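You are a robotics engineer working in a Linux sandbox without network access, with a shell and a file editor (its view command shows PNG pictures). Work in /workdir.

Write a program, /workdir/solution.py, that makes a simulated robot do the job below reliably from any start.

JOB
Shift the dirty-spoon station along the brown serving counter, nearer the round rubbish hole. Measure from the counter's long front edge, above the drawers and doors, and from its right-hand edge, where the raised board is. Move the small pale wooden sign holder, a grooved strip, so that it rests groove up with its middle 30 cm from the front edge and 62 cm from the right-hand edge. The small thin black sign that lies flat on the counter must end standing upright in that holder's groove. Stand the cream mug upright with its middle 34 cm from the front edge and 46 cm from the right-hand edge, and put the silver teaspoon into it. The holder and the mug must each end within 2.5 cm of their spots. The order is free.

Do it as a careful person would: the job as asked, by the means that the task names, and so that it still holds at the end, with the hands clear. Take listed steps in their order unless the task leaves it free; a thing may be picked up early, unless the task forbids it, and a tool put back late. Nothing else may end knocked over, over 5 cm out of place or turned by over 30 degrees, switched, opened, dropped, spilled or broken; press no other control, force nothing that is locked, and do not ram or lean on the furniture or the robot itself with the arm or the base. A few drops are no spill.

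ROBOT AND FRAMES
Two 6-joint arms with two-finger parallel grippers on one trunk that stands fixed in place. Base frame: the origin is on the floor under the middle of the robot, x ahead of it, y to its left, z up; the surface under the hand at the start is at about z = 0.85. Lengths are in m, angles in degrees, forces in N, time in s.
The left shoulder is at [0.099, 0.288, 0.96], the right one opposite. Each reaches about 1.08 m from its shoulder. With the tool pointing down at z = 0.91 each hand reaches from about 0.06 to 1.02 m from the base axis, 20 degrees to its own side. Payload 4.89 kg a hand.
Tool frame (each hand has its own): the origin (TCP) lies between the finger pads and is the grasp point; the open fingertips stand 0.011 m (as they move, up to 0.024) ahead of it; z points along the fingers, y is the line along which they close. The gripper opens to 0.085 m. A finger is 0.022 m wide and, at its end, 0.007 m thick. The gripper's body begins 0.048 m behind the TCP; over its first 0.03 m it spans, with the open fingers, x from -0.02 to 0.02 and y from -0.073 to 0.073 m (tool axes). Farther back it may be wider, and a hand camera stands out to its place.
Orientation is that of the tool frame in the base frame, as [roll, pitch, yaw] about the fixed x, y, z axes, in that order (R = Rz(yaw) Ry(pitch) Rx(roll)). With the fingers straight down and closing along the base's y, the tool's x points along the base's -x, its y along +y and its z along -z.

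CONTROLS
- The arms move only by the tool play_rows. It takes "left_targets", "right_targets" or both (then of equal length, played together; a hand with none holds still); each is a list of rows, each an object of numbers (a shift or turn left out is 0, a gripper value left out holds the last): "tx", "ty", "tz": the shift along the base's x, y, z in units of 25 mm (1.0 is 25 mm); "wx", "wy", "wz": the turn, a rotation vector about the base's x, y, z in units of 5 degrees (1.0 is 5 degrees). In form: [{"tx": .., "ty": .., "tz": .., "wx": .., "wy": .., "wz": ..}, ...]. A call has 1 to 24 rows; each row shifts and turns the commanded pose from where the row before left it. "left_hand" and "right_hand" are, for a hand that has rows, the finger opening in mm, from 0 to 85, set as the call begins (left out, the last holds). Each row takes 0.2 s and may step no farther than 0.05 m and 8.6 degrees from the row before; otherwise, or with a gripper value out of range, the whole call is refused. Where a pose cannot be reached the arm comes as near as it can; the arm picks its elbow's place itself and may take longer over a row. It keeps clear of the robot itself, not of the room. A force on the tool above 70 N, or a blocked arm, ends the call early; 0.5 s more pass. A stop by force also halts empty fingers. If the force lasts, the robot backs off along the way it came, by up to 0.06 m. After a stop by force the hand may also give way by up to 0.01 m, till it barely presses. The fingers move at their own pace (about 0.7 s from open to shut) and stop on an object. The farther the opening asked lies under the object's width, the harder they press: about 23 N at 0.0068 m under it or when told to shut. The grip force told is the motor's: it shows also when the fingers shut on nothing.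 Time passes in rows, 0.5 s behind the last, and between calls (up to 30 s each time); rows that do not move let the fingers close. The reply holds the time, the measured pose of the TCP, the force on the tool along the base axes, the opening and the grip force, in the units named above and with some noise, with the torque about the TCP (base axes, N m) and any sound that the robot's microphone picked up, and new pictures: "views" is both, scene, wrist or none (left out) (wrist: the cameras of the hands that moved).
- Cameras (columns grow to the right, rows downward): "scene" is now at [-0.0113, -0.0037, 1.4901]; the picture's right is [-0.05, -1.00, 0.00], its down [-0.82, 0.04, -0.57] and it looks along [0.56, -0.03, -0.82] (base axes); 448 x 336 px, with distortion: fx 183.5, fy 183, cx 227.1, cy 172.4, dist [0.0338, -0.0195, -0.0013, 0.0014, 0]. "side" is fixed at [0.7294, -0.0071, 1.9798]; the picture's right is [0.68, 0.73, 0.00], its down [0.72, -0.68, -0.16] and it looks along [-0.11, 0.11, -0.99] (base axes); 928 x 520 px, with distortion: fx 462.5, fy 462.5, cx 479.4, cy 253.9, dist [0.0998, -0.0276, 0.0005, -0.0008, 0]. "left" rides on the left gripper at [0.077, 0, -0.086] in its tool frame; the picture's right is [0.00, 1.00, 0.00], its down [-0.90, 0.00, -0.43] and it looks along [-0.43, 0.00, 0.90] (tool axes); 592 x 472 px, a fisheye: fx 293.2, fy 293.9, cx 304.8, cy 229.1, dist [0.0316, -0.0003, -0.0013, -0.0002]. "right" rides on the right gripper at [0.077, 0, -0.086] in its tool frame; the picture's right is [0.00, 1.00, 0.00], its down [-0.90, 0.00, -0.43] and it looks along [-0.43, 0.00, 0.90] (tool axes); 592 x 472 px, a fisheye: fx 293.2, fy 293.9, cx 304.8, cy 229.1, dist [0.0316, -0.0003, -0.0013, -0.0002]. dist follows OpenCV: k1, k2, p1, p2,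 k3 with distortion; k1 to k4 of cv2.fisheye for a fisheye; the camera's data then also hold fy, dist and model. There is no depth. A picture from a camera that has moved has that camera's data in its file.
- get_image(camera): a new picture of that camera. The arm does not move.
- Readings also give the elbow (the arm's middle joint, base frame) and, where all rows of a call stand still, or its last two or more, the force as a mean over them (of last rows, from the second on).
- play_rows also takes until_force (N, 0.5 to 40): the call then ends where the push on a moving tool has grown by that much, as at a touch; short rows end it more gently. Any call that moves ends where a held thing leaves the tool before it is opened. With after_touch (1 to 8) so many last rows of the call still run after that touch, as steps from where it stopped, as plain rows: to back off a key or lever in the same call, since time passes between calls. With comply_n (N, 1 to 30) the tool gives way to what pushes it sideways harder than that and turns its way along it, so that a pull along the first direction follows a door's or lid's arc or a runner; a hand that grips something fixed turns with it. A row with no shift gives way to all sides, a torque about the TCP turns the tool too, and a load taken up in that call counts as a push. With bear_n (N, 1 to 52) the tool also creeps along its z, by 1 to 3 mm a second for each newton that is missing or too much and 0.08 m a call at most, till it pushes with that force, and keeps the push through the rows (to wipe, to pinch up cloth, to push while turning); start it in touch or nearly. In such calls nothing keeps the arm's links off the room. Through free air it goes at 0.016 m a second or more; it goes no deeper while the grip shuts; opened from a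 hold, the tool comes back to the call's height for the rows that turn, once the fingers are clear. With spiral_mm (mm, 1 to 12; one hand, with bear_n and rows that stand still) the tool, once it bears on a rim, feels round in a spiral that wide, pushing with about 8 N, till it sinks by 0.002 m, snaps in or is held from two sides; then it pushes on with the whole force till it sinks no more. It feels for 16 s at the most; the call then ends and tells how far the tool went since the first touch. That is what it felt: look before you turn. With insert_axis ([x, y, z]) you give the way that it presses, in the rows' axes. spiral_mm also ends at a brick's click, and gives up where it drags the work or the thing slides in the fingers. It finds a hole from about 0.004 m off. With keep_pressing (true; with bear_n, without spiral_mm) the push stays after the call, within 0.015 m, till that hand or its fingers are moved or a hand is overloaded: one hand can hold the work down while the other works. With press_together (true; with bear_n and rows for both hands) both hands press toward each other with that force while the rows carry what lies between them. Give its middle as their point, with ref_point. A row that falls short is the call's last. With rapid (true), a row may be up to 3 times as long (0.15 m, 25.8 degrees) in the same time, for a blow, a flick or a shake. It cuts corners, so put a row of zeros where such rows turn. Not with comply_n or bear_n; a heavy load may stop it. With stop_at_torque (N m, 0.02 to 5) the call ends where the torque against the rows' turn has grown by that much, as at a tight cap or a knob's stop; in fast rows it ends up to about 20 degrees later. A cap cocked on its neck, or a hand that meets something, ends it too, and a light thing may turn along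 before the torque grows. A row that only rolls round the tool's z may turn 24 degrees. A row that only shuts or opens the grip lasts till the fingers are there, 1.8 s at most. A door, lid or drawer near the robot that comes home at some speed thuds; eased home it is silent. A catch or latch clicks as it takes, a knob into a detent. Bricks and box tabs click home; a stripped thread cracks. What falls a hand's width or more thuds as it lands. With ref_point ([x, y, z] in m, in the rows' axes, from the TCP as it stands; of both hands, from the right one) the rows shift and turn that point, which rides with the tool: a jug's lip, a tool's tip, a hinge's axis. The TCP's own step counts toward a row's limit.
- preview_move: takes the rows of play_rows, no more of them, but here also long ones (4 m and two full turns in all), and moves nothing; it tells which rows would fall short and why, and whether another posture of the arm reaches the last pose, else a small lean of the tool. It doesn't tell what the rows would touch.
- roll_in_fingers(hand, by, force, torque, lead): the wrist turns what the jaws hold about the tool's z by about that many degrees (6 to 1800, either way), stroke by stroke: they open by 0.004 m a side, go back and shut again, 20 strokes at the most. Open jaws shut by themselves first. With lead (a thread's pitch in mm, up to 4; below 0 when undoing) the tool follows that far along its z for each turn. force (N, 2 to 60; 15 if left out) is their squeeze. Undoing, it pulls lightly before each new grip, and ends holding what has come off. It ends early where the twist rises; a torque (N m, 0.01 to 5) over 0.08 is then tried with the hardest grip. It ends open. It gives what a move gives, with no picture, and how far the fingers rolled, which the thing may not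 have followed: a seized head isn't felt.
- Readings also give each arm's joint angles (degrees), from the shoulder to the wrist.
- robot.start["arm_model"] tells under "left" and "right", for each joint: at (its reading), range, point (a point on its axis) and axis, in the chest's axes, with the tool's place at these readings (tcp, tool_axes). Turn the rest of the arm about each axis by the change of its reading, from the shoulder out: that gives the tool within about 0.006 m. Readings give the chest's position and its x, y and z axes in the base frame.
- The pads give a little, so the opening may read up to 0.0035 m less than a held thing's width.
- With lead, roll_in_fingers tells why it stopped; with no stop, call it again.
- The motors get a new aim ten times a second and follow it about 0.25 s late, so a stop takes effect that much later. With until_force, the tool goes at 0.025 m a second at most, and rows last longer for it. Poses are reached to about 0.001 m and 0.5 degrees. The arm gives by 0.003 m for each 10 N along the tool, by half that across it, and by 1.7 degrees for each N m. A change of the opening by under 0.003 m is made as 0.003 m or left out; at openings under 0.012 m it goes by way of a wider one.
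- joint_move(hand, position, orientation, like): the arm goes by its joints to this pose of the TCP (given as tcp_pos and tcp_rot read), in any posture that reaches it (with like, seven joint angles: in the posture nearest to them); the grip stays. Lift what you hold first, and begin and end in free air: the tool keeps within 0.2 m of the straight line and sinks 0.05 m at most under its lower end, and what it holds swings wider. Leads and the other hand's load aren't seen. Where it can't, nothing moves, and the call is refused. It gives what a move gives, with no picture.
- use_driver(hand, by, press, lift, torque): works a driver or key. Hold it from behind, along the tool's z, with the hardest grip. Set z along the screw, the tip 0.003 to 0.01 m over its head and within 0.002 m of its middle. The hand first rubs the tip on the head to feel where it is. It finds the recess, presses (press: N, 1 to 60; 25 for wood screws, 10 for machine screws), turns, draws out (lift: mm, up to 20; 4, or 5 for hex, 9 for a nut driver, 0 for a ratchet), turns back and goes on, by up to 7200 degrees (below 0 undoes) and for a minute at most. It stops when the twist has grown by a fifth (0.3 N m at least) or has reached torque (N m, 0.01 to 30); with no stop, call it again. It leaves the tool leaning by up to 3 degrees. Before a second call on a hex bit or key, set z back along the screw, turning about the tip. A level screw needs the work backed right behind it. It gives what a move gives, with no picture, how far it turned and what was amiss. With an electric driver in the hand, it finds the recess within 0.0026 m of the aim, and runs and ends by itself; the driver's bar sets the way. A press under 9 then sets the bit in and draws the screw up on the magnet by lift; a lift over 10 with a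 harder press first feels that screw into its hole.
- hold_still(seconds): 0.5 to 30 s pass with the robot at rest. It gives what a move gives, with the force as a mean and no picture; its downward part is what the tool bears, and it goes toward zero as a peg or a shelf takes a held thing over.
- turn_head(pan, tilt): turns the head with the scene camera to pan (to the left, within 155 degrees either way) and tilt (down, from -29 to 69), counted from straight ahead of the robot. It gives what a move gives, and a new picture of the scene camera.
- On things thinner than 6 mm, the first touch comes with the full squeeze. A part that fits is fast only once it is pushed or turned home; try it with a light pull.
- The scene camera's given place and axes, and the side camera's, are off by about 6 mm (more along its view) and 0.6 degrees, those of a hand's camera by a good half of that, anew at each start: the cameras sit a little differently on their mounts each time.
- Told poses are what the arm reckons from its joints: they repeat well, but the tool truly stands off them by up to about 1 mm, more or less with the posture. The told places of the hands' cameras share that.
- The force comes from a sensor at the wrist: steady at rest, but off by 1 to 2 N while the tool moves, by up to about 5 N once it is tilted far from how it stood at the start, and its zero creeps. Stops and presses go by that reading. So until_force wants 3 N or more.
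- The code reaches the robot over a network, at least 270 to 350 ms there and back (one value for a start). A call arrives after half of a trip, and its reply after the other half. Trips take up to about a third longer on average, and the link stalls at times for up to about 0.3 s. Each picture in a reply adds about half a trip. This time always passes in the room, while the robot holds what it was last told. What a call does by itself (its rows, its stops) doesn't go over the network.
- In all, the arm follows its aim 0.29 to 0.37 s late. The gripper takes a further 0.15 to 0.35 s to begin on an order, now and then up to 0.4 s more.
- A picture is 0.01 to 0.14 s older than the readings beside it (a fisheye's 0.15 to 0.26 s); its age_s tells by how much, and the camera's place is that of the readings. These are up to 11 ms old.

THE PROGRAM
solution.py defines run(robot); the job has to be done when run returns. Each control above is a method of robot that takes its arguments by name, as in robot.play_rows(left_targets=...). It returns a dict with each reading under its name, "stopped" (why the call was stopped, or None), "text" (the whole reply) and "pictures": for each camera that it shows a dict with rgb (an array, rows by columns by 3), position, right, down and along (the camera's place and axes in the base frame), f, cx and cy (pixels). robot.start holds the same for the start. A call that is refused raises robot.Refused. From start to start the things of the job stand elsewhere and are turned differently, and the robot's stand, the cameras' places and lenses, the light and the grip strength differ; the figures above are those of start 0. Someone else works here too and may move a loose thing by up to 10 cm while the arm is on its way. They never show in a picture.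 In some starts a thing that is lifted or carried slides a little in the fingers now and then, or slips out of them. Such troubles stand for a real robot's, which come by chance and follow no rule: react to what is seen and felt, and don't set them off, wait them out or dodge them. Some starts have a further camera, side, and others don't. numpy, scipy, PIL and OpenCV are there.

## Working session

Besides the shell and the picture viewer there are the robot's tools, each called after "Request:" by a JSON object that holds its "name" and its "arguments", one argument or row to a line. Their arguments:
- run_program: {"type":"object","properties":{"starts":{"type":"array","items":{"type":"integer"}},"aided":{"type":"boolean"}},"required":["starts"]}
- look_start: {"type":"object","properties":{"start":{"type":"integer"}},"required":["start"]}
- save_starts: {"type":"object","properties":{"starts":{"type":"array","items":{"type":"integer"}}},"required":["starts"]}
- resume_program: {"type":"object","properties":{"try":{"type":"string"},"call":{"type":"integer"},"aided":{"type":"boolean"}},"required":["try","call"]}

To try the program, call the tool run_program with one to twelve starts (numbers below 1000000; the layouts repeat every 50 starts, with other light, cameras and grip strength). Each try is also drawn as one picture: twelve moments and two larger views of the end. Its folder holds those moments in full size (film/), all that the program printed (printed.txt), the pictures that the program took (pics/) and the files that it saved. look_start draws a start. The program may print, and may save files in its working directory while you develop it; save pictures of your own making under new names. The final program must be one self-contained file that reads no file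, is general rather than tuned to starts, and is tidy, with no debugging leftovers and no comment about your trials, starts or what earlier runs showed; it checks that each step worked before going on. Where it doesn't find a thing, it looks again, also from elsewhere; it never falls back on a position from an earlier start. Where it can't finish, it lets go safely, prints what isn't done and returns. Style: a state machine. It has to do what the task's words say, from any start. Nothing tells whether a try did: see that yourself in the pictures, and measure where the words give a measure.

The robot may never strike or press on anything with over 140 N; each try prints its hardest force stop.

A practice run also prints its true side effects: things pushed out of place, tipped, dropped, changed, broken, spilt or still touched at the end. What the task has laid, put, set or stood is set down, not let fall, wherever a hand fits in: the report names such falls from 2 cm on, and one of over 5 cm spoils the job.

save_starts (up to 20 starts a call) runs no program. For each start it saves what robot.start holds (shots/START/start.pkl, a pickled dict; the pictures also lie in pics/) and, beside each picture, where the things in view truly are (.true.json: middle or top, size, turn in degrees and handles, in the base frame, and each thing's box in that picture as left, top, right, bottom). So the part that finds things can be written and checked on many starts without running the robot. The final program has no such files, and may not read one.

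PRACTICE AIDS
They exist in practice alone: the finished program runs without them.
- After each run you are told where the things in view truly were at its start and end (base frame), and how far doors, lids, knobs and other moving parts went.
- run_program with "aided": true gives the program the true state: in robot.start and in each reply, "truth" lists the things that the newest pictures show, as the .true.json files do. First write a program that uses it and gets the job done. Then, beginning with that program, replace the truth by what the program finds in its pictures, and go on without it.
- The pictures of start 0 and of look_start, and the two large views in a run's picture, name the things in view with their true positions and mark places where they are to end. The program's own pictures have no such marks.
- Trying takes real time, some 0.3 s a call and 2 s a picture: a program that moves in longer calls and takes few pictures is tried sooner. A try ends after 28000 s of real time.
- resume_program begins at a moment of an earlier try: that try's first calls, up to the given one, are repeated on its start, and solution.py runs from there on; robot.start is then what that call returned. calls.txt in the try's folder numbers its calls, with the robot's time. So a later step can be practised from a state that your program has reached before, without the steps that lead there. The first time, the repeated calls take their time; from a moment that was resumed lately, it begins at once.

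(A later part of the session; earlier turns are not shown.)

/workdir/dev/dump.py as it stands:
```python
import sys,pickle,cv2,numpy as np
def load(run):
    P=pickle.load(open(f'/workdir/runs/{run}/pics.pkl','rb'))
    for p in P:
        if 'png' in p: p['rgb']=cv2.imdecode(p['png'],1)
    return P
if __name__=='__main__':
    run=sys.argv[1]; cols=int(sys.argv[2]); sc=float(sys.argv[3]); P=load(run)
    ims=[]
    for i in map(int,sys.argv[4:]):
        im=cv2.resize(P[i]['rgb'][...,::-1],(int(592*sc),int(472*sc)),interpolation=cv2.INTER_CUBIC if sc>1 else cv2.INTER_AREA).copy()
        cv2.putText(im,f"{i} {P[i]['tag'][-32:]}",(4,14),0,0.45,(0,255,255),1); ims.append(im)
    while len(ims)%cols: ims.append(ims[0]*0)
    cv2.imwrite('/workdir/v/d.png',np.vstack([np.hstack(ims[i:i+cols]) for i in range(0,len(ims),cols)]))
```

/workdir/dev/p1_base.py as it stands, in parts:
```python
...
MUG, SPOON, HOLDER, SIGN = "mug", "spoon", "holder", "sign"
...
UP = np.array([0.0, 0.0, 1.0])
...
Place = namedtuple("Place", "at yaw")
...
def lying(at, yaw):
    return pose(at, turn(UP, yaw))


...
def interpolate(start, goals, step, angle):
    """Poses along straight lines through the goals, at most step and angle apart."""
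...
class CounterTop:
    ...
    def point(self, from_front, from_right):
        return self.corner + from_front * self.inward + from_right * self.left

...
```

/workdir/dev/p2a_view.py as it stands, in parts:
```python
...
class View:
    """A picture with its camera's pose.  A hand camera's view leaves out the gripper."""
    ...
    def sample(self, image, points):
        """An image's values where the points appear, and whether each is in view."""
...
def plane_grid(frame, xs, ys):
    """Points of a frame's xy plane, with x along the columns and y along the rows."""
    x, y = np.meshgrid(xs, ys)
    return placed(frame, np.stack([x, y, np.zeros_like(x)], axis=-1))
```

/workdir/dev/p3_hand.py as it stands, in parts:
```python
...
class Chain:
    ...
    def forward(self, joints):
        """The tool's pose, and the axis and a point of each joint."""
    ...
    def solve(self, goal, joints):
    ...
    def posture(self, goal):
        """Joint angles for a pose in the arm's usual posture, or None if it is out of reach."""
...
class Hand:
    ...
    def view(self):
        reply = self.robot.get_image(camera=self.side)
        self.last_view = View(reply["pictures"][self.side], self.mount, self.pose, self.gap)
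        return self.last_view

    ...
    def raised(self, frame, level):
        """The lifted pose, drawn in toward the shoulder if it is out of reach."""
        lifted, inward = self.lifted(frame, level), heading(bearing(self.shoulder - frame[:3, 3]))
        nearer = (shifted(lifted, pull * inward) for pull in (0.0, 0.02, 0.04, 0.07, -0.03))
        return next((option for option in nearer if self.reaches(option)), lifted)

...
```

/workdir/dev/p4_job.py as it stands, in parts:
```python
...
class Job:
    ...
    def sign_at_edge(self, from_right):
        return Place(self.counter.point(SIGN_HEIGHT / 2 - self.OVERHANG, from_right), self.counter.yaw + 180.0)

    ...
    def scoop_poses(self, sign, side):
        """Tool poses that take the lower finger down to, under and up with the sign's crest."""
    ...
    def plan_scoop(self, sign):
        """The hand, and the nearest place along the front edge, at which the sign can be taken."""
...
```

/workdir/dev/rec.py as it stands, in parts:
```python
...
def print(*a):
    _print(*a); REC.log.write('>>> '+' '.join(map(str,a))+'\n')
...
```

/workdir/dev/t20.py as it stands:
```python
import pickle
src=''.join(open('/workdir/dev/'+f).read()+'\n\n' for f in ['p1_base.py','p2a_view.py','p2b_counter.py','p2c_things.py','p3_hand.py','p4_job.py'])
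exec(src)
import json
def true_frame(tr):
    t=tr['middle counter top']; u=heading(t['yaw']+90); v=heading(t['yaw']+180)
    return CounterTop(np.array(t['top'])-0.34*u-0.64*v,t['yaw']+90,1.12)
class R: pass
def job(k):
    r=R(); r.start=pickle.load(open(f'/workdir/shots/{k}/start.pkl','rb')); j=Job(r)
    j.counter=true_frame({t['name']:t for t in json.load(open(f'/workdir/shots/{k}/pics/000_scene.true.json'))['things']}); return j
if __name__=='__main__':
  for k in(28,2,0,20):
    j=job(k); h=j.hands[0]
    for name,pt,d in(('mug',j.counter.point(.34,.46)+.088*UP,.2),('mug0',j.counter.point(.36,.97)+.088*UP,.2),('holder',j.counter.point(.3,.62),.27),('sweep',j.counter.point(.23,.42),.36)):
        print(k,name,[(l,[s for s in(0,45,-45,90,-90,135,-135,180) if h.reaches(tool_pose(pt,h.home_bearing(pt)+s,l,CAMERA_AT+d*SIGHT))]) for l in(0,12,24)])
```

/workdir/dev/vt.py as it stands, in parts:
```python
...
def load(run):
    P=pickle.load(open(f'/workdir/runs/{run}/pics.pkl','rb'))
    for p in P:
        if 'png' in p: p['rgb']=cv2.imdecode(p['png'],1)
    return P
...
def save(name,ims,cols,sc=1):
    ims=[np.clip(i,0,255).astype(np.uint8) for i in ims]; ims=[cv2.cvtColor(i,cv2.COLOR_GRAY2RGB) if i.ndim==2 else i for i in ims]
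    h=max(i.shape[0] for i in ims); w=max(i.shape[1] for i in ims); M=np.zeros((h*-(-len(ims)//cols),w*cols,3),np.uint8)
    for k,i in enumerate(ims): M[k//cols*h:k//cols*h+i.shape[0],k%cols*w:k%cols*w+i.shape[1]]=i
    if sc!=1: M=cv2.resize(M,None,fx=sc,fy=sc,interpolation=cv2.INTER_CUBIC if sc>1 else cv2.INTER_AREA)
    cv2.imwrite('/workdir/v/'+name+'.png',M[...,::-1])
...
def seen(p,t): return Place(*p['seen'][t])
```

Request:
{"name": "run_program", "arguments": {
  "starts": [178,157,170,103,104,106,108,109],
  "aided": true
}}

```text
start 178: the program ran to its end; ended at 383 s after 218 calls; force stops 0; side effects: none; picture: runs/013_start178/film.png
truly, at the start (base frame, m): sign holder middle [0.547, 0.256, 0.859], turned -82.0 degrees; middle counter top top [0.849, 0.0, 0.85], turned -45.0 degrees; dirty spoons sign middle [0.453, 0.057, 0.851], turned -45.0 degrees; dirty spoons holder groove top [0.547, 0.256, 0.857], turned -82.0 degrees; dirty spoon mug middle [0.628, 0.246, 0.894], turned -3.0 degrees; teaspoon middle [0.682, -0.107, 0.855], turned -75.0 degrees; iced doughnut middle [0.74, 0.338, 0.906], turned 165.0 degrees; sugar sachet middle [0.493, 0.483, 0.895], turned -28.0 degrees; iced doughnut middle [0.791, 0.338, 0.931]; cinnamon sachet middle [0.507, 0.487, 0.889], turned -59.0 degrees; sweetener sachet middle [0.477, 0.494, 0.899], turned -103.0 degrees; cinnamon sachet middle [0.506, 0.495, 0.89], turned -23.0 degrees; demerara sachet middle [0.496, 0.494, 0.89], turned 42.0 degrees; sugar sachet middle [0.484, 0.473, 0.884], turned -17.0 degrees; sweetener sachet middle [0.474, 0.492, 0.894], turned -88.0 degrees; sugar sachet middle [0.494, 0.505, 0.889], turned 16.0 degrees
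truly, at the end (base frame, m): sign holder middle [0.836, -0.042, 0.859], turned -45.0 degrees; middle counter top top [0.849, 0.0, 0.85], turned -45.0 degrees; dirty spoons sign middle [0.831, -0.038, 0.896], turned -45.0 degrees; dirty spoons holder groove top [0.836, -0.042, 0.857], turned -45.0 degrees; dirty spoon mug middle [0.984, -0.126, 0.894], turned 19.0 degrees; teaspoon middle [1.002, -0.105, 0.912], turned -165.0 degrees; mini doughnut middle [1.019, 0.001, 0.876], turned 137.0 degrees; mini doughnut middle [1.062, -0.012, 0.876], turned -107.0 degrees; gingerbread biscuit middle [0.989, 0.116, 0.868], turned -67.0 degrees; gingerbread biscuit middle [0.918, 0.17, 0.872], turned -44.0 degrees; mini doughnut middle [1.05, 0.031, 0.868], turned -72.0 degrees; mini doughnut middle [1.046, 0.069, 0.886], turned 170.0 degrees; gingerbread biscuit middle [0.885, 0.195, 0.874], turned -42.0 degrees; mini doughnut middle [1.084, -0.041, 0.88], turned 14.0 degrees; stale mini doughnut middle [1.077, 0.031, 0.884]; gingerbread biscuit middle [0.973, 0.159, 0.87], turned -53.0 degrees
truly, parts that move: top counter drawer slides from 0 (shut) to 380 (open) mm: 0 at the start, 0 to 0 on the way, 0 at the end; sachet jar clip turns from 0 (shut) to 150 (open) degrees: 150 at the start, 150 to 150 on the way, 150 at the end; middle counter drawer slides from 0 (shut) to 380 (open) mm: 0 at the start, 0 to 0 on the way, 0 at the end
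put_spoon: the spoon has left the fingers
Done: the mug and the holder are on their spots, with the spoon and the sign in them.
counter [ 1.0625 -0.693   0.8504] 45.03 1.131

start 157: the program ran to its end; ended at 355 s after 189 calls; force stops 0; side effects: none; picture: runs/013_start157/film.png
truly, at the start (base frame, m): sign holder middle [0.441, 0.292, 0.859], turned -82.0 degrees; middle counter top top [0.742, 0.035, 0.85], turned -45.0 degrees; dirty spoons sign middle [0.347, 0.093, 0.851], turned -45.0 degrees; dirty spoons holder groove top [0.441, 0.292, 0.857], turned -82.0 degrees; dirty spoon mug middle [0.522, 0.282, 0.894], turned -3.0 degrees; teaspoon middle [0.626, -0.102, 0.855], turned 129.0 degrees; iced doughnut middle [0.685, 0.373, 0.931]; iced doughnut middle [0.634, 0.373, 0.906], turned 165.0 degrees; iced doughnut middle [0.689, 0.434, 0.904], turned -55.0 degrees; glass milk jug middle [0.515, 0.636, 0.944], turned -62.0 degrees; iced doughnut middle [0.628, 0.375, 0.875], turned -45.0 degrees; sugar sachet middle [0.387, 0.518, 0.895], turned -28.0 degrees; cinnamon sachet middle [0.401, 0.522, 0.889], turned -59.0 degrees; cinnamon sachet middle [0.4, 0.531, 0.89], turned -23.0 degrees; sachet jar lid middle [0.459, 0.558, 0.877], turned to 207.0 degrees (shut 0.0, open 207.0); demerara sachet middle [0.39, 0.529, 0.89], turned 42.0 degrees
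truly, at the end (base frame, m): sign holder middle [0.73, -0.007, 0.859], turned -44.0 degrees; middle counter top top [0.742, 0.035, 0.85], turned -45.0 degrees; dirty spoons sign middle [0.729, -0.006, 0.896], turned -44.0 degrees; dirty spoons holder groove top [0.73, -0.007, 0.857], turned -44.0 degrees; dirty spoon mug middle [0.867, -0.095, 0.894], turned 6.0 degrees; teaspoon middle [0.885, -0.069, 0.912], turned -153.0 degrees; mini doughnut middle [0.913, 0.037, 0.876], turned 137.0 degrees; mini doughnut middle [0.956, 0.024, 0.876], turned -107.0 degrees; gingerbread biscuit middle [0.883, 0.152, 0.868], turned -67.0 degrees; gingerbread biscuit middle [0.812, 0.205, 0.872], turned -44.0 degrees; mini doughnut middle [0.944, 0.067, 0.868], turned -72.0 degrees; mini doughnut middle [0.94, 0.104, 0.886], turned 170.0 degrees; mini doughnut middle [0.978, -0.006, 0.88], turned 14.0 degrees; gingerbread biscuit middle [0.779, 0.231, 0.874], turned -42.0 degrees; stale mini doughnut middle [0.971, 0.066, 0.884]; gingerbread biscuit middle [0.867, 0.194, 0.87], turned -53.0 degrees
truly, parts that move: sachet jar lid turns from 0 (shut) to 207 (open) degrees: 207 at the start, 207 to 207 on the way, 207 at the end; dispenser tap turns from 0 (shut) to 90 (open) degrees: 0 at the start, 0 to 0 on the way, 0 at the end; top counter drawer slides from 0 (shut) to 380 (open) mm: 0 at the start, 0 to 0 on the way, 0 at the end; sachet jar clip turns from 0 (shut) to 150 (open) degrees: 150 at the start, 150 to 150 on the way, 150 at the end; middle counter drawer slides from 0 (shut) to 380 (open) mm: 0 at the start, 0 to 0 on the way, 0 at the end
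stand_sign: the sign has left the fingers
Done: the mug and the holder are on their spots, with the spoon and the sign in them.
counter [ 0.9576 -0.6579  0.8498] 45.1 1.142

start 170: the program ran to its end; ended at 222 s after 144 calls; force stops 0; side effects: none; picture: runs/013_start170/film.png
truly, at the start (base frame, m): sign holder middle [0.768, 0.294, 0.859], turned -127.0 degrees; middle counter top top [0.8, -0.1, 0.85], turned -90.0 degrees; dirty spoons sign middle [0.561, 0.22, 0.851], turned -90.0 degrees; dirty spoons holder groove top [0.768, 0.294, 0.857], turned -127.0 degrees; dirty spoon mug middle [0.818, 0.23, 0.894], turned -48.0 degrees; teaspoon middle [0.594, -0.072, 0.855], turned -73.0 degrees
truly, at the end (base frame, m): sign holder middle [0.768, 0.294, 0.859], turned -127.0 degrees; middle counter top top [0.8, -0.1, 0.85], turned -90.0 degrees; dirty spoons sign middle [0.561, 0.22, 0.851], turned -90.0 degrees; dirty spoons holder groove top [0.768, 0.294, 0.857], turned -127.0 degrees; dirty spoon mug middle [0.818, 0.23, 0.894], turned -48.0 degrees; teaspoon middle [0.594, -0.072, 0.855], turned -73.0 degrees
truly, parts that move: sachet jar clip turns from 0 (shut) to 150 (open) degrees: 150 at the start, 150 to 150 on the way, 150 at the end
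measure_edges: the counter's right-hand edge is not seen
measure_edges: the counter's right-hand edge is not seen
measure_edges: the counter's right-hand edge is not seen
measure_edges: the counter's right-hand edge is not seen
measure_edges: the counter's right-hand edge is not seen
find_counter: the head camera does not show the counter's front edge
find_counter: the head camera does not show the counter's front edge
find_counter: the head camera does not show the counter's front edge
measure_edges: no hand's camera can be brought over the place to look at
find_counter: the head camera does not show the counter's front edge
measure_edges: no hand's camera can be brought over the place to look at
find_counter: the head camera does not show the counter's front edge
measure_edges: no hand's camera can be brought over the place to look at
Not done: the mug is not on its spot.
Not done: the spoon is not in the mug.
Not done: the holder is not on its spot.
Not done: the sign is not standing in the holder.
counter [0.2992 0.6203 0.8498] 91.0 0.92

start 103: the program ran to its end; ended at 284 s after 159 calls; force stops 0; side effects: none; picture: runs/013_start103/film.png
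truly, at the start (base frame, m): sign holder middle [0.512, 0.221, 0.859], turned -82.0 degrees; middle counter top top [0.813, -0.035, 0.85], turned -45.0 degrees; dirty spoons sign middle [0.418, 0.022, 0.851], turned -45.0 degrees; dirty spoons holder groove top [0.512, 0.221, 0.857], turned -82.0 degrees; dirty spoon mug middle [0.592, 0.211, 0.894], turned -3.0 degrees; teaspoon middle [0.661, -0.168, 0.855], turned 150.0 degrees; sugar sachet middle [0.458, 0.447, 0.895], turned -28.0 degrees; cinnamon sachet middle [0.472, 0.451, 0.889], turned -59.0 degrees; cinnamon sachet middle [0.47, 0.46, 0.89], turned -23.0 degrees; sweetener sachet middle [0.441, 0.458, 0.899], turned -103.0 degrees; demerara sachet middle [0.461, 0.458, 0.89], turned 42.0 degrees; glass milk jug middle [0.585, 0.565, 0.944], turned -62.0 degrees; sweetener sachet middle [0.439, 0.457, 0.894], turned -88.0 degrees; sugar sachet middle [0.458, 0.469, 0.889], turned 16.0 degrees; sugar sachet middle [0.449, 0.437, 0.884], turned -17.0 degrees; sachet jar lid middle [0.53, 0.488, 0.877], turned to 207.0 degrees (shut 0.0, open 207.0)
truly, at the end (base frame, m): sign holder middle [0.802, -0.078, 0.859], turned -45.0 degrees; middle counter top top [0.813, -0.035, 0.85], turned -45.0 degrees; dirty spoons sign middle [0.802, -0.078, 0.896], turned -45.0 degrees; dirty spoons holder groove top [0.802, -0.078, 0.857], turned -45.0 degrees; dirty spoon mug middle [0.948, -0.163, 0.894], turned 15.0 degrees; teaspoon middle [0.966, -0.145, 0.912], turned -166.0 degrees; mini doughnut middle [0.984, -0.034, 0.876], turned 137.0 degrees; mini doughnut middle [1.027, -0.047, 0.876], turned -107.0 degrees; gingerbread biscuit middle [0.954, 0.081, 0.868], turned -67.0 degrees; gingerbread biscuit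 middle [0.883, 0.134, 0.872], turned -44.0 degrees; mini doughnut middle [1.015, -0.004, 0.868], turned -72.0 degrees; mini doughnut middle [1.01, 0.033, 0.886], turned 170.0 degrees; gingerbread biscuit middle [0.849, 0.16, 0.874], turned -42.0 degrees; mini doughnut middle [1.049, -0.076, 0.88], turned 14.0 degrees; stale mini doughnut middle [1.042, -0.005, 0.884]; gingerbread biscuit middle [0.938, 0.123, 0.87], turned -53.0 degrees
truly, parts that move: sachet jar lid turns from 0 (shut) to 207 (open) degrees: 207 at the start, 207 to 207 on the way, 207 at the end; top counter drawer slides from 0 (shut) to 380 (open) mm: 0 at the start, 0 to 0 on the way, 0 at the end; sachet jar clip turns from 0 (shut) to 150 (open) degrees: 150 at the start, 150 to 150 on the way, 150 at the end; middle counter drawer slides from 0 (shut) to 380 (open) mm: 0 at the start, 0 to 0 on the way, 0 at the end
Done: the mug and the holder are on their spots, with the spoon and the sign in them.
counter [ 1.027  -0.7287  0.8498] 44.97 1.158

start 104: the program ran to its end; ended at 390 s after 219 calls; force stops 0; side effects: none; picture: runs/013_start104/film.png
truly, at the start (base frame, m): sign holder middle [0.512, 0.221, 0.859], turned -82.0 degrees; middle counter top top [0.813, -0.035, 0.85], turned -45.0 degrees; dirty spoons sign middle [0.418, 0.022, 0.851], turned -45.0 degrees; dirty spoons holder groove top [0.512, 0.221, 0.857], turned -82.0 degrees; dirty spoon mug middle [0.592, 0.211, 0.894], turned -3.0 degrees; teaspoon middle [0.695, -0.218, 0.855], turned 142.0 degrees; sugar sachet middle [0.458, 0.447, 0.895], turned -28.0 degrees; sweetener sachet middle [0.441, 0.458, 0.899], turned -103.0 degrees; cinnamon sachet middle [0.472, 0.451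, 0.889], turned -59.0 degrees; cinnamon sachet middle [0.47, 0.46, 0.89], turned -23.0 degrees; demerara sachet middle [0.461, 0.458, 0.89], turned 42.0 degrees; sweetener sachet middle [0.439, 0.457, 0.894], turned -88.0 degrees; sugar sachet middle [0.449, 0.437, 0.884], turned -17.0 degrees; sugar sachet middle [0.458, 0.469, 0.889], turned 16.0 degrees; iced doughnut middle [0.704, 0.303, 0.906], turned 165.0 degrees; iced doughnut middle [0.755, 0.303, 0.931]
truly, at the end (base frame, m): sign holder middle [0.799, -0.078, 0.859], turned -45.0 degrees; middle counter top top [0.813, -0.035, 0.85], turned -45.0 degrees; dirty spoons sign middle [0.797, -0.077, 0.896], turned -45.0 degrees; dirty spoons holder groove top [0.799, -0.078, 0.857], turned -45.0 degrees; dirty spoon mug middle [0.947, -0.163, 0.894], turned 15.0 degrees; teaspoon middle [0.966, -0.146, 0.912], turned -169.0 degrees; mini doughnut middle [0.984, -0.034, 0.876], turned 137.0 degrees; mini doughnut middle [1.027, -0.047, 0.876], turned -107.0 degrees; gingerbread biscuit middle [0.954, 0.081, 0.868], turned -67.0 degrees; gingerbread biscuit middle [0.883, 0.134, 0.872], turned -44.0 degrees; mini doughnut middle [1.015, -0.004, 0.868], turned -72.0 degrees; mini doughnut middle [1.01, 0.033, 0.886], turned 170.0 degrees; gingerbread biscuit middle [0.849, 0.16, 0.874], turned -42.0 degrees; mini doughnut middle [1.049, -0.076, 0.88], turned 14.0 degrees; stale mini doughnut middle [1.042, -0.005, 0.884]; gingerbread biscuit middle [0.938, 0.123, 0.87], turned -53.0 degrees
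truly, parts that move: top counter drawer slides from 0 (shut) to 380 (open) mm: 0 at the start, 0 to 0 on the way, 0 at the end; sachet jar clip turns from 0 (shut) to 150 (open) degrees: 150 at the start, 150 to 150 on the way, 150 at the end; middle counter drawer slides from 0 (shut) to 380 (open) mm: 0 at the start, 0 to 0 on the way, 0 at the end
put_spoon: the spoon has left the fingers
take_spoon: the fingers shut to 2 mm, which is not the spoon
Done: the mug and the holder are on their spots, with the spoon and the sign in them.
counter [ 1.0272 -0.7282  0.8497] 45.03 1.151

start 106: the program ran to its end; ended at 239 s after 142 calls; force stops 0; side effects: none; picture: runs/013_start106/film.png
truly, at the start (base frame, m): sign holder middle [0.477, 0.256, 0.859], turned -82.0 degrees; middle counter top top [0.778, 0.0, 0.85], turned -45.0 degrees; dirty spoons sign middle [0.383, 0.057, 0.851], turned -45.0 degrees; dirty spoons holder groove top [0.477, 0.256, 0.857], turned -82.0 degrees; dirty spoon mug middle [0.557, 0.246, 0.894], turned -3.0 degrees; teaspoon middle [0.637, -0.145, 0.855], turned -38.0 degrees; iced doughnut middle [0.669, 0.338, 0.906], turned 165.0 degrees; iced doughnut middle [0.72, 0.338, 0.931]; iced doughnut middle [0.663, 0.34, 0.875], turned -45.0 degrees; iced doughnut middle [0.734, 0.278, 0.906], turned -125.0 degrees; sugar sachet middle [0.423, 0.483, 0.895], turned -28.0 degrees; sugar sachet middle [0.414, 0.473, 0.884], turned -17.0 degrees; cinnamon sachet middle [0.436, 0.487, 0.889], turned -59.0 degrees; sweetener sachet middle [0.406, 0.494, 0.899], turned -103.0 degrees; cinnamon sachet middle [0.435, 0.495, 0.89], turned -23.0 degrees; demerara sachet middle [0.425, 0.494, 0.89], turned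 42.0 degrees
truly, at the end (base frame, m): sign holder middle [0.764, -0.042, 0.859], turned -45.0 degrees; middle counter top top [0.778, 0.0, 0.85], turned -45.0 degrees; dirty spoons sign middle [0.292, 0.022, 0.851], turned -45.0 degrees; dirty spoons holder groove top [0.764, -0.042, 0.857], turned -45.0 degrees; dirty spoon mug middle [0.902, -0.13, 0.894], turned 10.0 degrees; teaspoon middle [0.922, -0.111, 0.912], turned -172.0 degrees; top counter drawer middle [0.515, 0.12, 0.674], slid to 0.0 (shut 0.0, open 0.38)
truly, parts that move: top counter drawer slides from 0 (shut) to 380 (open) mm: 0 at the start, 0 to 0 on the way, 0 at the end; sachet jar clip turns from 0 (shut) to 150 (open) degrees: 150 at the start, 150 to 150 on the way, 150 at the end; middle counter drawer slides from 0 (shut) to 380 (open) mm: 0 at the start, 0 to 0 on the way, 0 at the end
take_sign: the right hand has no way to its next pose
take_sign: the right hand has no way to its next pose
take_sign: the right hand has no way to its next pose
take_sign: the right hand has no way to its next pose
take_sign: the right hand has no way to its next pose
take_sign: the right hand has no way to its next pose
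take_sign: the right hand has no way to its next pose
Not done: the sign is not standing in the holder.
counter [ 0.991  -0.6929  0.8499] 45.02 1.141

start 108: the program ran to its end; ended at 237 s after 141 calls; force stops 0; side effects: none; picture: runs/013_start108/film.png
truly, at the start (base frame, m): sign holder middle [0.477, 0.256, 0.859], turned -82.0 degrees; middle counter top top [0.778, 0.0, 0.85], turned -45.0 degrees; dirty spoons sign middle [0.383, 0.057, 0.851], turned -45.0 degrees; dirty spoons holder groove top [0.477, 0.256, 0.857], turned -82.0 degrees; dirty spoon mug middle [0.557, 0.246, 0.894], turned -3.0 degrees; teaspoon middle [0.648, -0.151, 0.855], turned 159.0 degrees; iced doughnut middle [0.669, 0.338, 0.906], turned 165.0 degrees; sugar sachet middle [0.423, 0.483, 0.895], turned -28.0 degrees; sweetener sachet middle [0.406, 0.494, 0.899], turned -103.0 degrees; cinnamon sachet middle [0.436, 0.487, 0.889], turned -59.0 degrees; sugar sachet middle [0.414, 0.473, 0.884], turned -17.0 degrees; sweetener sachet middle [0.404, 0.492, 0.894], turned -88.0 degrees; iced doughnut middle [0.72, 0.338, 0.931]; demerara sachet middle [0.425, 0.494, 0.89], turned 42.0 degrees; cinnamon sachet middle [0.435, 0.495, 0.89], turned -23.0 degrees; sachet jar clip middle [0.375, 0.472, 0.882], turned to 150.0 degrees (shut 0.0, open 150.0)
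truly, at the end (base frame, m): sign holder middle [0.764, -0.042, 0.859], turned -45.0 degrees; middle counter top top [0.778, 0.0, 0.85], turned -45.0 degrees; dirty spoons sign middle [0.292, 0.021, 0.851], turned -45.0 degrees; dirty spoons holder groove top [0.764, -0.042, 0.857], turned -45.0 degrees; dirty spoon mug middle [0.902, -0.131, 0.894], turned 8.0 degrees; teaspoon middle [0.923, -0.111, 0.913], turned -166.0 degrees; top counter drawer middle [0.515, 0.12, 0.674], slid to 0.0 (shut 0.0, open 0.38)
truly, parts that move: sachet jar clip turns from 0 (shut) to 150 (open) degrees: 150 at the start, 150 to 150 on the way, 150 at the end; top counter drawer slides from 0 (shut) to 380 (open) mm: 0 at the start, 0 to 0 on the way, 0 at the end; middle counter drawer slides from 0 (shut) to 380 (open) mm: 0 at the start, 0 to 0 on the way, 0 at the end
take_sign: the right hand has no way to its next pose
take_sign: the right hand has no way to its next pose
take_sign: the right hand has no way to its next pose
take_sign: the right hand has no way to its next pose
take_sign: the right hand has no way to its next pose
take_sign: the right hand has no way to its next pose
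take_sign: the right hand has no way to its next pose
Not done: the sign is not standing in the holder.
counter [ 0.9909 -0.694   0.8494] 44.99 1.151

start 109: the program ran to its end; ended at 269 s after 149 calls; force stops 0; side effects: none; picture: runs/013_start109/film.png
truly, at the start (base frame, m): sign holder middle [0.512, 0.221, 0.859], turned -82.0 degrees; middle counter top top [0.813, -0.035, 0.85], turned -45.0 degrees; dirty spoons sign middle [0.418, 0.022, 0.851], turned -45.0 degrees; dirty spoons holder groove top [0.512, 0.221, 0.857], turned -82.0 degrees; dirty spoon mug middle [0.592, 0.211, 0.894], turned -3.0 degrees; teaspoon middle [0.697, -0.134, 0.855], turned -96.0 degrees; iced doughnut middle [0.704, 0.303, 0.906], turned 165.0 degrees; iced doughnut middle [0.755, 0.303, 0.931]; sugar sachet middle [0.458, 0.448, 0.895], turned -28.0 degrees; cinnamon sachet middle [0.472, 0.451, 0.889], turned -59.0 degrees; iced doughnut middle [0.699, 0.305, 0.875], turned -45.0 degrees; cinnamon sachet middle [0.47, 0.46, 0.89], turned -23.0 degrees; sweetener sachet middle [0.441, 0.459, 0.899], turned -103.0 degrees; demerara sachet middle [0.46, 0.459, 0.89], turned 42.0 degrees; sugar sachet middle [0.449, 0.438, 0.884], turned -17.0 degrees; iced doughnut middle [0.76, 0.363, 0.904], turned -55.0 degrees
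truly, at the end (base frame, m): sign holder middle [0.8, -0.077, 0.859], turned -45.0 degrees; middle counter top top [0.813, -0.035, 0.85], turned -45.0 degrees; dirty spoons sign middle [0.799, -0.076, 0.896], turned -44.0 degrees; dirty spoons holder groove top [0.8, -0.077, 0.857], turned -45.0 degrees; dirty spoon mug middle [0.946, -0.162, 0.894], turned 14.0 degrees; teaspoon middle [0.966, -0.143, 0.912], turned -170.0 degrees; mini doughnut middle [0.984, -0.034, 0.876], turned 137.0 degrees; mini doughnut middle [1.027, -0.046, 0.876], turned -107.0 degrees; gingerbread biscuit middle [0.954, 0.081, 0.868], turned -67.0 degrees; gingerbread biscuit middle [0.883, 0.135, 0.872], turned -44.0 degrees; mini doughnut middle [1.015, -0.004, 0.868], turned -72.0 degrees; mini doughnut middle [1.01, 0.034, 0.886], turned 170.0 degrees; gingerbread biscuit middle [0.849, 0.16, 0.874], turned -42.0 degrees; mini doughnut middle [1.049, -0.076, 0.88], turned 14.0 degrees; stale mini doughnut middle [1.042, -0.004, 0.884]; gingerbread biscuit middle [0.938, 0.124, 0.87], turned -53.0 degrees
truly, parts that move: top counter drawer slides from 0 (shut) to 380 (open) mm: 0 at the start, 0 to 0 on the way, 0 at the end; sachet jar clip turns from 0 (shut) to 150 (open) degrees: 150 at the start, 150 to 150 on the way, 150 at the end; middle counter drawer slides from 0 (shut) to 380 (open) mm: 0 at the start, 0 to 0 on the way, 0 at the end
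Done: the mug and the holder are on their spots, with the spoon and the sign in them.
counter [ 1.0274 -0.7285  0.85  ] 45.05 1.158
```

```bash
cd /workdir/dev; grep -v "^      pic" ../runs/013_start170/log.txt | cut -c1-230 | head -32; echo; grep -v "^      pic" ../runs/013_start106/log.txt | cut -c1-330 | grep -n -A14 "slide_sign.slide.move" | tail -32 | head -24; python3 dump.py 013_start170 3 0.8 0 1 2 7 8 9
```

```text
2 6.1 measure_edges.look_at.use.stand_aside.travel.move r n20  pos[0.1904, -0.7777, 1.2301] F[0.4, -0.4, -0.5] gap0.0851 q[-90, -17, 0, 91, 75, 90, -1] 
4 9.2 measure_edges.look_at.use.measure_camera.travel.move l n9  pos[0.7343, 0.3506, 1.1] F[0.0, 0.0, -0.6] gap0.0851 q[-6, 24, 0, 67, 91, 90, 0] 
5 measure_edges.look_at.use.measure_camera get_image
7 13.3 measure_edges.look_at.use.measure_camera.travel.move l n11  pos[0.7232, 0.3095, 1.0117] F[0.0, -0.3, -0.1] gap0.0851 q[-2, 25, 0, 79, 104, 90, -67] 
8 measure_edges.look_at.use.measure_camera get_image
10 17.5 measure_edges.look_at.use.measure_camera.travel.move l n12  pos[0.6748, 0.3441, 1.014] F[0.1, -0.4, -0.4] gap0.0851 q[-6, 9, 0, 109, 143, 90, 0] 
11 measure_edges.look_at.use.measure_camera get_image
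13 21.7 measure_edges.look_at.use.measure_camera.travel.move l n12  pos[0.7154, 0.3884, 1.0115] F[-0.5, -0.4, 0.0] gap0.0851 q[-9, 22, 0, 82, 105, 90, 66] 
14 measure_edges.look_at.use.measure_camera get_image
16 27.1 measure_edges.look_at.move l n18  pos[0.89, 0.6009, 1.0732] F[-0.5, -0.8, 0.2] gap0.0851 q[-21, 38, 0, 59, 121, 91, -71] 
17 measure_edges.look_at get_image
19 30.6 measure_edges.look_at.move l n8  pos[0.7549, 0.4434, 1.0912] F[-0.3, 0.1, -0.1] gap0.0851 q[-13, 27, 0, 64, 91, 90, -62] 
20 measure_edges.look_at get_image
22 34.7 measure_edges.look_at.move l n11  pos[0.5047, 0.2263, 1.0912] F[-0.4, 0.2, -0.5] gap0.0851 q[7, -3, 0, 100, 97, 90, -41] 
23 measure_edges.look_at get_image
>>> measure_edges: the counter's right-hand edge is not seen
24 36.3 recover.back_off.move l n1  pos[0.5051, 0.2268, 1.0914] F[-0.4, 0.1, -0.3] gap0.0851 q[7, -3, 0, 100, 97, 90, -42] 
26 38.3 find_counter.stand_aside.travel.move r n3  pos[0.1907, -0.7773, 1.2303] F[-0.1, -0.5, -1.0] gap0.0851 q[-90, -17, 0, 91, 74, 90, -1] 
28 43.7 find_counter.stand_aside.travel.move l n20  pos[0.1898, 0.7777, 1.2298] F[0.1, -0.2, -0.4] gap0.0851 q[-91, -17, 0, 91, 74, 90, -1] 
29 find_counter turn_head
31 47.7 measure_edges.look_at.use.stand_aside.travel.move r n3  pos[0.1899, -0.7764, 1.2303] F[0.1, -0.8, -0.4] gap0.0851 q[-91, -17, 0, 91, 74, 90, 0] 
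33 53.2 measure_edges.look_at.move l n21  pos[0.8871, 0.6039, 1.0741] F[0.0, -0.9, 0.1] gap0.0851 q[-21, 37, 0, 59, 120, 91, -71] 
34 measure_edges.look_at get_image
36 56.6 measure_edges.look_at.move l n8  pos[0.7515, 0.4474, 1.0918] F[-0.6, -0.1, -0.1] gap0.0851 q[-14, 26, 0, 65, 91, 90, -62] 
37 measure_edges.look_at get_image
39 60.6 measure_edges.look_at.move l n11  pos[0.502, 0.2303, 1.0904] F[0.0, 0.1, -0.3] gap0.0851 q[7, -4, 0, 101, 98, 90, -42] 
40 measure_edges.look_at get_image
>>> measure_edges: the counter's right-hand edge is not seen
41 62.3 recover.back_off.move l n1  pos[0.5023, 0.2304, 1.0904] F[-0.4, 0.3, -0.2] gap0.0851 q[7, -4, 0, 101, 98, 90, -42] 
43 64.2 find_counter.stand_aside.travel.move r n3  pos[0.1899, -0.7773, 1.2305] F[-0.2, 0.1, -0.5] gap0.0851 q[-91, -17, 0, 91, 74, 90, -1] 
45 69.5 find_counter.stand_aside.travel.move l n20  pos[0.1909, 0.7775, 1.2305] F[-0.2, -0.3, -0.3] gap0.0851 q[-91, -16, 0, 91, 74, 90, -1] 
46 find_counter turn_head

86:112 200.6 slide_sign.slide.move r n14  pos[0.2918, 0.0221, 0.8636] F[1.1, 1.2, 3.3] gap0.0781 q[47, 13, 0, 120, 134, 90, -88] 
87-113 202.8 slide_sign.slide.open r n4 {'right_hand': 85.0} pos[0.2917, 0.0222, 0.8629] F[0.4, -0.1, 0.2] gap0.0851 q[47, 13, 0, 120, 134, 90, -88] 
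88:114 204.8 slide_sign.slide.move r n5  pos[0.2921, 0.0224, 0.9736] F[-0.2, -0.6, 0.0] gap0.0851 q[47, 4, 0, 112, 116, 90, -88] 
89-115 slide_sign get_image
90-116 207.8 take_sign.open r n4 {'right_hand': 40.0} pos[0.2921, 0.0224, 0.9735] F[0.0, -0.6, -0.4] gap0.0405 q[47, 4, 0, 112, 116, 90, -88] 
91->>> take_sign: the right hand has no way to its next pose
92-117 209.2 recover.back_off.move r n2  pos[0.2916, 0.0222, 1.0086] F[0.3, -0.8, 0.1] gap0.0405 q[47, 2, 0, 108, 110, 90, -88] 
93-119 212.6 slide_sign.locate.look_over.look_at.move r n10  pos[0.3006, 0.0597, 1.0311] F[-0.6, -1.2, -0.3] gap0.0405 q[49, 6, 0, 100, 106, 90, -29] 
94-120 slide_sign.locate.look_over.look_at get_image
95->>> take_sign: the right hand has no way to its next pose
96-121 214.4 recover.back_off.move r n1  pos[0.3007, 0.0597, 1.0311] F[-0.3, -1.3, -0.2] gap0.0405 q[49, 6, 0, 100, 106, 90, -29] 
97-123 217.8 slide_sign.locate.look_over.look_at.move r n10  pos[0.3288, 0.0329, 1.0314] F[-1.2, -0.3, -0.2] gap0.0405 q[44, 4, 0, 102, 107, 90, 28] 
98-124 slide_sign.locate.look_over.look_at get_image
99->>> take_sign: the right hand has no way to its next pose
100-125 219.6 recover.back_off.move r n1  pos[0.3287, 0.033, 1.0313] F[-0.8, -0.2, -0.3] gap0.0405 q[44, 4, 0, 102, 107, 90, 28] 
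101-127 222.1 slide_sign.locate.look_over.look_at.move r n6  pos[0.3175, 0.0503, 1.0311] F[0.6, -1.1, -0.1] gap0.0405 q[47, 6, 0, 100, 106, 90, 0] 
102-128 slide_sign.locate.look_over.look_at get_image
```

View /workdir/v/d.png

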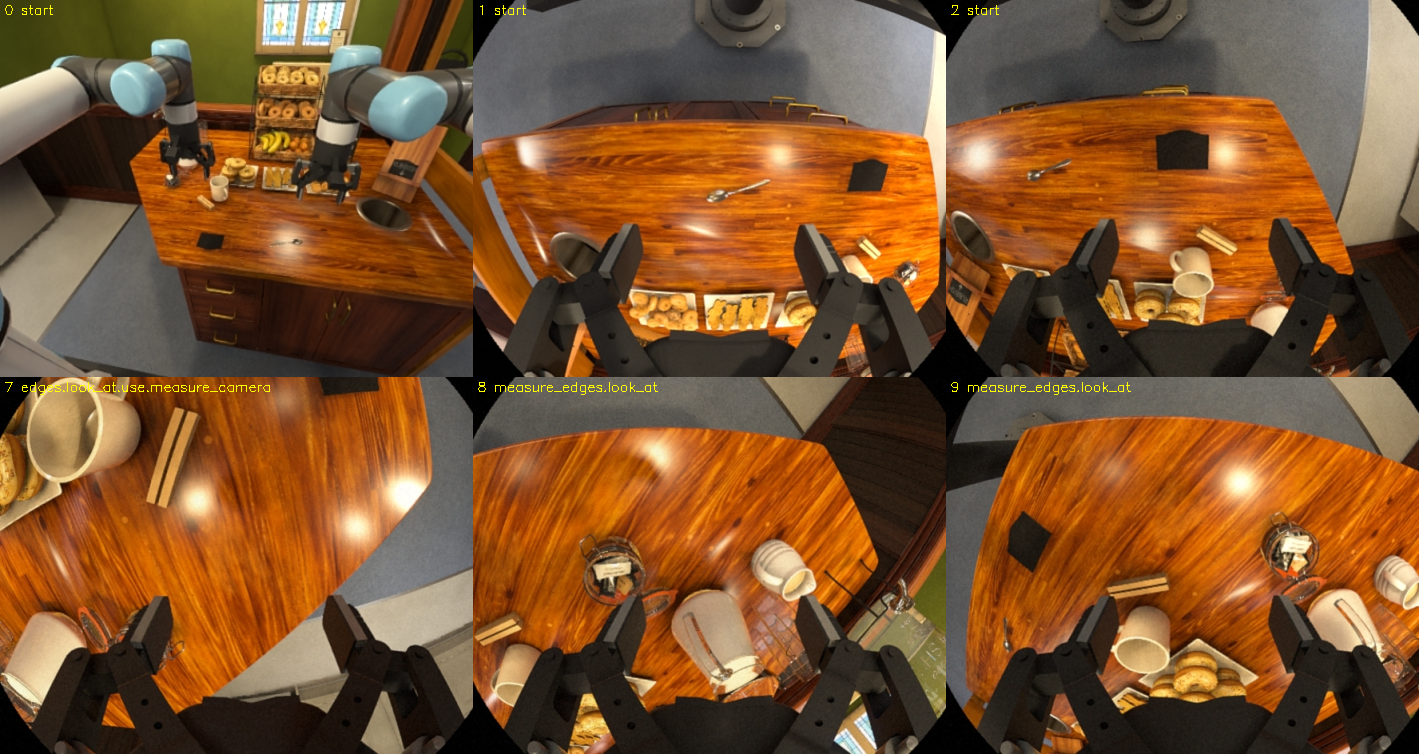

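```bash
cd /workdir/dev; cat > t24.py <<'E'
from vt import *
P=load('013_start170')
def cands(view,top=0.85):
    cue = np.log(np.maximum(view.rgb[..., 0] - view.rgb[..., 2], 0.0) + 25.0)
    depths, sides = np.arange(0.0, 1.0, 0.005), np.arange(-1.3, 1.3, 0.01)
    out=[]
    for yaw in np.arange(-100.0, 100.0, 1.0):
        frame = lying(top * UP, yaw)
        image, visible = view.sample(cue, plane_grid(frame, depths, sides))
        rise = (image[:, 6:] - image[:, :-6]) * (visible[:, 6:] & visible[:, :-6])
        total = np.cumsum(np.tanh(2.0 * (rise - 0.25)), axis=0)
        runs = total - np.minimum.accumulate(total, axis=0)
        last, column = np.unravel_index(np.argmax(runs), runs.shape)
        first=np.argmin(total[:last + 1, column])
        out.append((round(float(runs[last,column]),1),yaw,round(depths[column+3],3),round(sides[first],2),round(sides[last],2)))
    out.sort(reverse=True); res=[]
    for o in out:
        if all(abs(o[1]-r[1])>10 for r in res): res.append(o)
    return res[:3]
ims=[]
for i,p in enumerate(P):
    if p['cam']=='scene':
        print(i,[tuple(map(float,c)) for c in cands(View(p))]); ims.append(p['rgb'])
save('d',ims[:6],3,1)
E
python3 t24.py; ls ../shots | tr '\n' ' '
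```

```text
0 [(82.0, -49.0, 0.03, 0.26, 1.29), (72.3, 1.0, 0.44, -0.62, 0.37), (43.0, 90.0, 0.585, -0.69, -0.16)]
11 [(75.4, -49.0, 0.025, 0.26, 1.29), (73.6, 1.0, 0.435, -0.67, 0.37), (51.6, -91.0, 0.745, 0.61, 1.29)]
15 [(81.8, -49.0, 0.025, 0.25, 1.29), (63.2, 1.0, 0.435, -0.5, 0.37), (25.8, -38.0, 0.135, 0.41, 0.72)]
19 [(70.4, 0.0, 0.435, -0.61, 0.38), (43.9, -46.0, 0.06, 0.23, 0.89), (42.0, -90.0, 0.755, 0.69, 1.27)]
27 [(76.0, -50.0, 0.015, 0.25, 1.25), (47.2, 1.0, 0.44, -0.31, 0.37), (42.3, 90.0, 0.6, -0.68, 0.29)]
31 [(59.0, 0.0, 0.43, -0.57, 0.31), (19.2, -89.0, 0.765, 0.8, 1.26), (16.9, 11.0, 0.345, -0.69, -0.37)]
32 [(61.6, -50.0, 0.015, 0.37, 1.18), (58.1, 90.0, 0.61, -0.26, 0.5), (34.0, 0.0, 0.44, -0.1, 0.39)]
33 [(40.8, 0.0, 0.43, -0.54, 0.09), (15.1, 11.0, 0.355, -0.66, -0.3), (13.8, -11.0, 0.255, -0.35, -0.11)]
34 [(63.0, 90.0, 0.615, -0.3, 0.6), (53.5, -49.0, 0.02, 0.39, 1.05), (32.5, 44.0, 0.015, 0.7, 1.11)]
35 [(27.7, 0.0, 0.43, -0.52, -0.09), (14.4, 11.0, 0.355, -0.63, -0.3), (14.1, -11.0, 0.24, -0.37, -0.09)]
36 [(66.8, 91.0, 0.62, -0.35, 0.6), (28.7, 45.0, 0.02, 0.72, 1.1), (13.4, 80.0, 0.61, -0.03, 0.19)]
37 [(15.2, 5.0, 0.39, -0.55, -0.3), (13.3, -8.0, 0.215, -0.38, -0.2), (10.9, 30.0, 0.025, -0.94, -0.75)]
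38 [(65.8, 91.0, 0.615, -0.31, 0.61), (22.4, 46.0, 0.02, 0.73, 1.07), (18.5, -98.0, 0.02, -0.8, -0.58)]
0 1 10 11 12 13 14 15 16 17 18 19 2 20 21 22 23 24 25 26 27 28 29 3 4 5 6 7 8 9 
```

View /workdir/v/d.png

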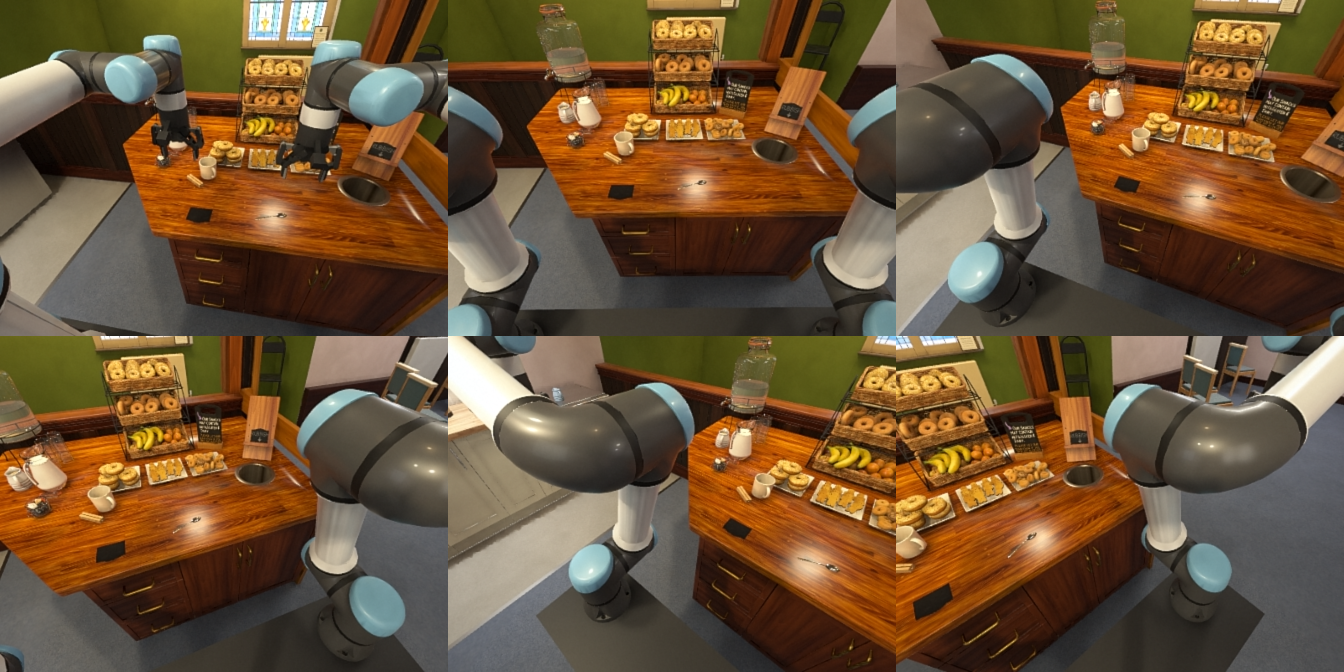

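Request:
{"name": "save_starts", "arguments": {
  "starts": [70,170,220,270,320,370,106,156,128,178,57,157]
}}

```text
shots/70: start.pkl, pics/000_scene.true.json, pics/000_right.true.json, pics/000_left.true.json, pics/000_side.true.json
shots/170: start.pkl, pics/000_scene.true.json, pics/000_right.true.json, pics/000_left.true.json, pics/000_side.true.json
shots/220: start.pkl, pics/000_scene.true.json, pics/000_right.true.json, pics/000_left.true.json, pics/000_side.true.json
shots/270: start.pkl, pics/000_scene.true.json, pics/000_right.true.json, pics/000_left.true.json, pics/000_side.true.json
shots/320: start.pkl, pics/000_scene.true.json, pics/000_right.true.json, pics/000_left.true.json, pics/000_side.true.json
shots/370: start.pkl, pics/000_scene.true.json, pics/000_right.true.json, pics/000_left.true.json, pics/000_side.true.json
shots/106: start.pkl, pics/000_scene.true.json, pics/000_right.true.json, pics/000_left.true.json, pics/000_side.true.json
shots/156: start.pkl, pics/000_scene.true.json, pics/000_right.true.json, pics/000_left.true.json, pics/000_side.true.json
shots/128: start.pkl, pics/000_scene.true.json, pics/000_right.true.json, pics/000_left.true.json, pics/000_side.true.json
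shots/178: start.pkl, pics/000_scene.true.json, pics/000_right.true.json, pics/000_left.true.json, pics/000_side.true.json
shots/57: start.pkl, pics/000_scene.true.json, pics/000_right.true.json, pics/000_left.true.json, pics/000_side.true.json
shots/157: start.pkl, pics/000_scene.true.json, pics/000_right.true.json, pics/000_left.true.json, pics/000_side.true.json
```

```bash
cd /workdir/dev; cat > t25.py <<'E'
from t20 import *
j=job(6); h=j.hands[0]
j.seen[HOLDER]=Place(j.counter.point(.3,.62),j.counter.yaw+90)
sc=j.plan_scoop(Place(j.counter.point(.101,.96),j.counter.yaw+180)); print(sc.hand.side,sc.from_right,sc.side)
P=j.scoop_poses(j.sign_at_edge(sc.from_right),sc.side)
print('lims',np.degrees(h.chain.low).round(),np.degrees(h.chain.high).round())
for p in P: print(p[:3,3].round(3),np.degrees(h.chain.posture(p)).round() if h.chain.posture(p) is not None else None)
q=np.radians([47,4,112,116,90,-88]); cur=h.chain.forward(q)[0]
up,over=h.raised(cur,0.91),h.raised(P[0],0.91)
print(up[:3,3],over[:3,3])
for g in interpolate(cur,[up,over,P[0]],0.06,15):
    q=h.chain.solve(g,q); print(None if q is None else np.degrees(q).round())
    if q is None: break
E
python3 t25.py
```

```text
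right 1.0000000000000007 1
lims [-167.  -92.    9.  -63.   10. -172.] [167. 109. 156. 270. 165. 172.]
[ 0.251 -0.018  0.915] [ 49.  19. 156. 230.  93.  92.]
[ 0.251 -0.018  0.861] [ 49.  36. 155. 247.  93.  92.]
[0.273 0.005 0.861] [ 48.  35. 151. 241.  93.  92.]
[0.273 0.005 0.865] [ 48.  34. 151. 240.  93.  92.]
[0.274 0.005 0.875] [ 48.  31. 151. 237.  93.  92.]
[0.275 0.006 0.885] [ 48.  28. 151. 234.  93.  92.]
[0.278 0.009 0.895] [ 48.  26. 151. 231.  93.  92.]
[0.29081723 0.02371671 0.96997231] [ 0.25086562 -0.0180175   0.94362765]
[ 47.   4. 112. 116.  90. -88.]
[ 50.   5. 112. 117.  97. -98.]
[  54.    5.  113.  119.  104. -108.]
[  57.    5.  116.  123.  110. -119.]
[  60.    4.  119.  130.  116. -131.]
[  62.    4.  124.  138.  121. -144.]
[  64.    4.  128.  149.  125. -159.]
[  65.    5.  134.  163.  127. -177.]
[  65.    6.  139.  178.  126. -195.]
[  63.    8.  143.  192.  122. -214.]
[  60.    9.  148.  205.  115. -232.]
[  55.   10.  152.  215.  105. -250.]
[  49.   10.  155.  220.   93. -268.]
[  49.   19.  156.  230.   93. -268.]
```

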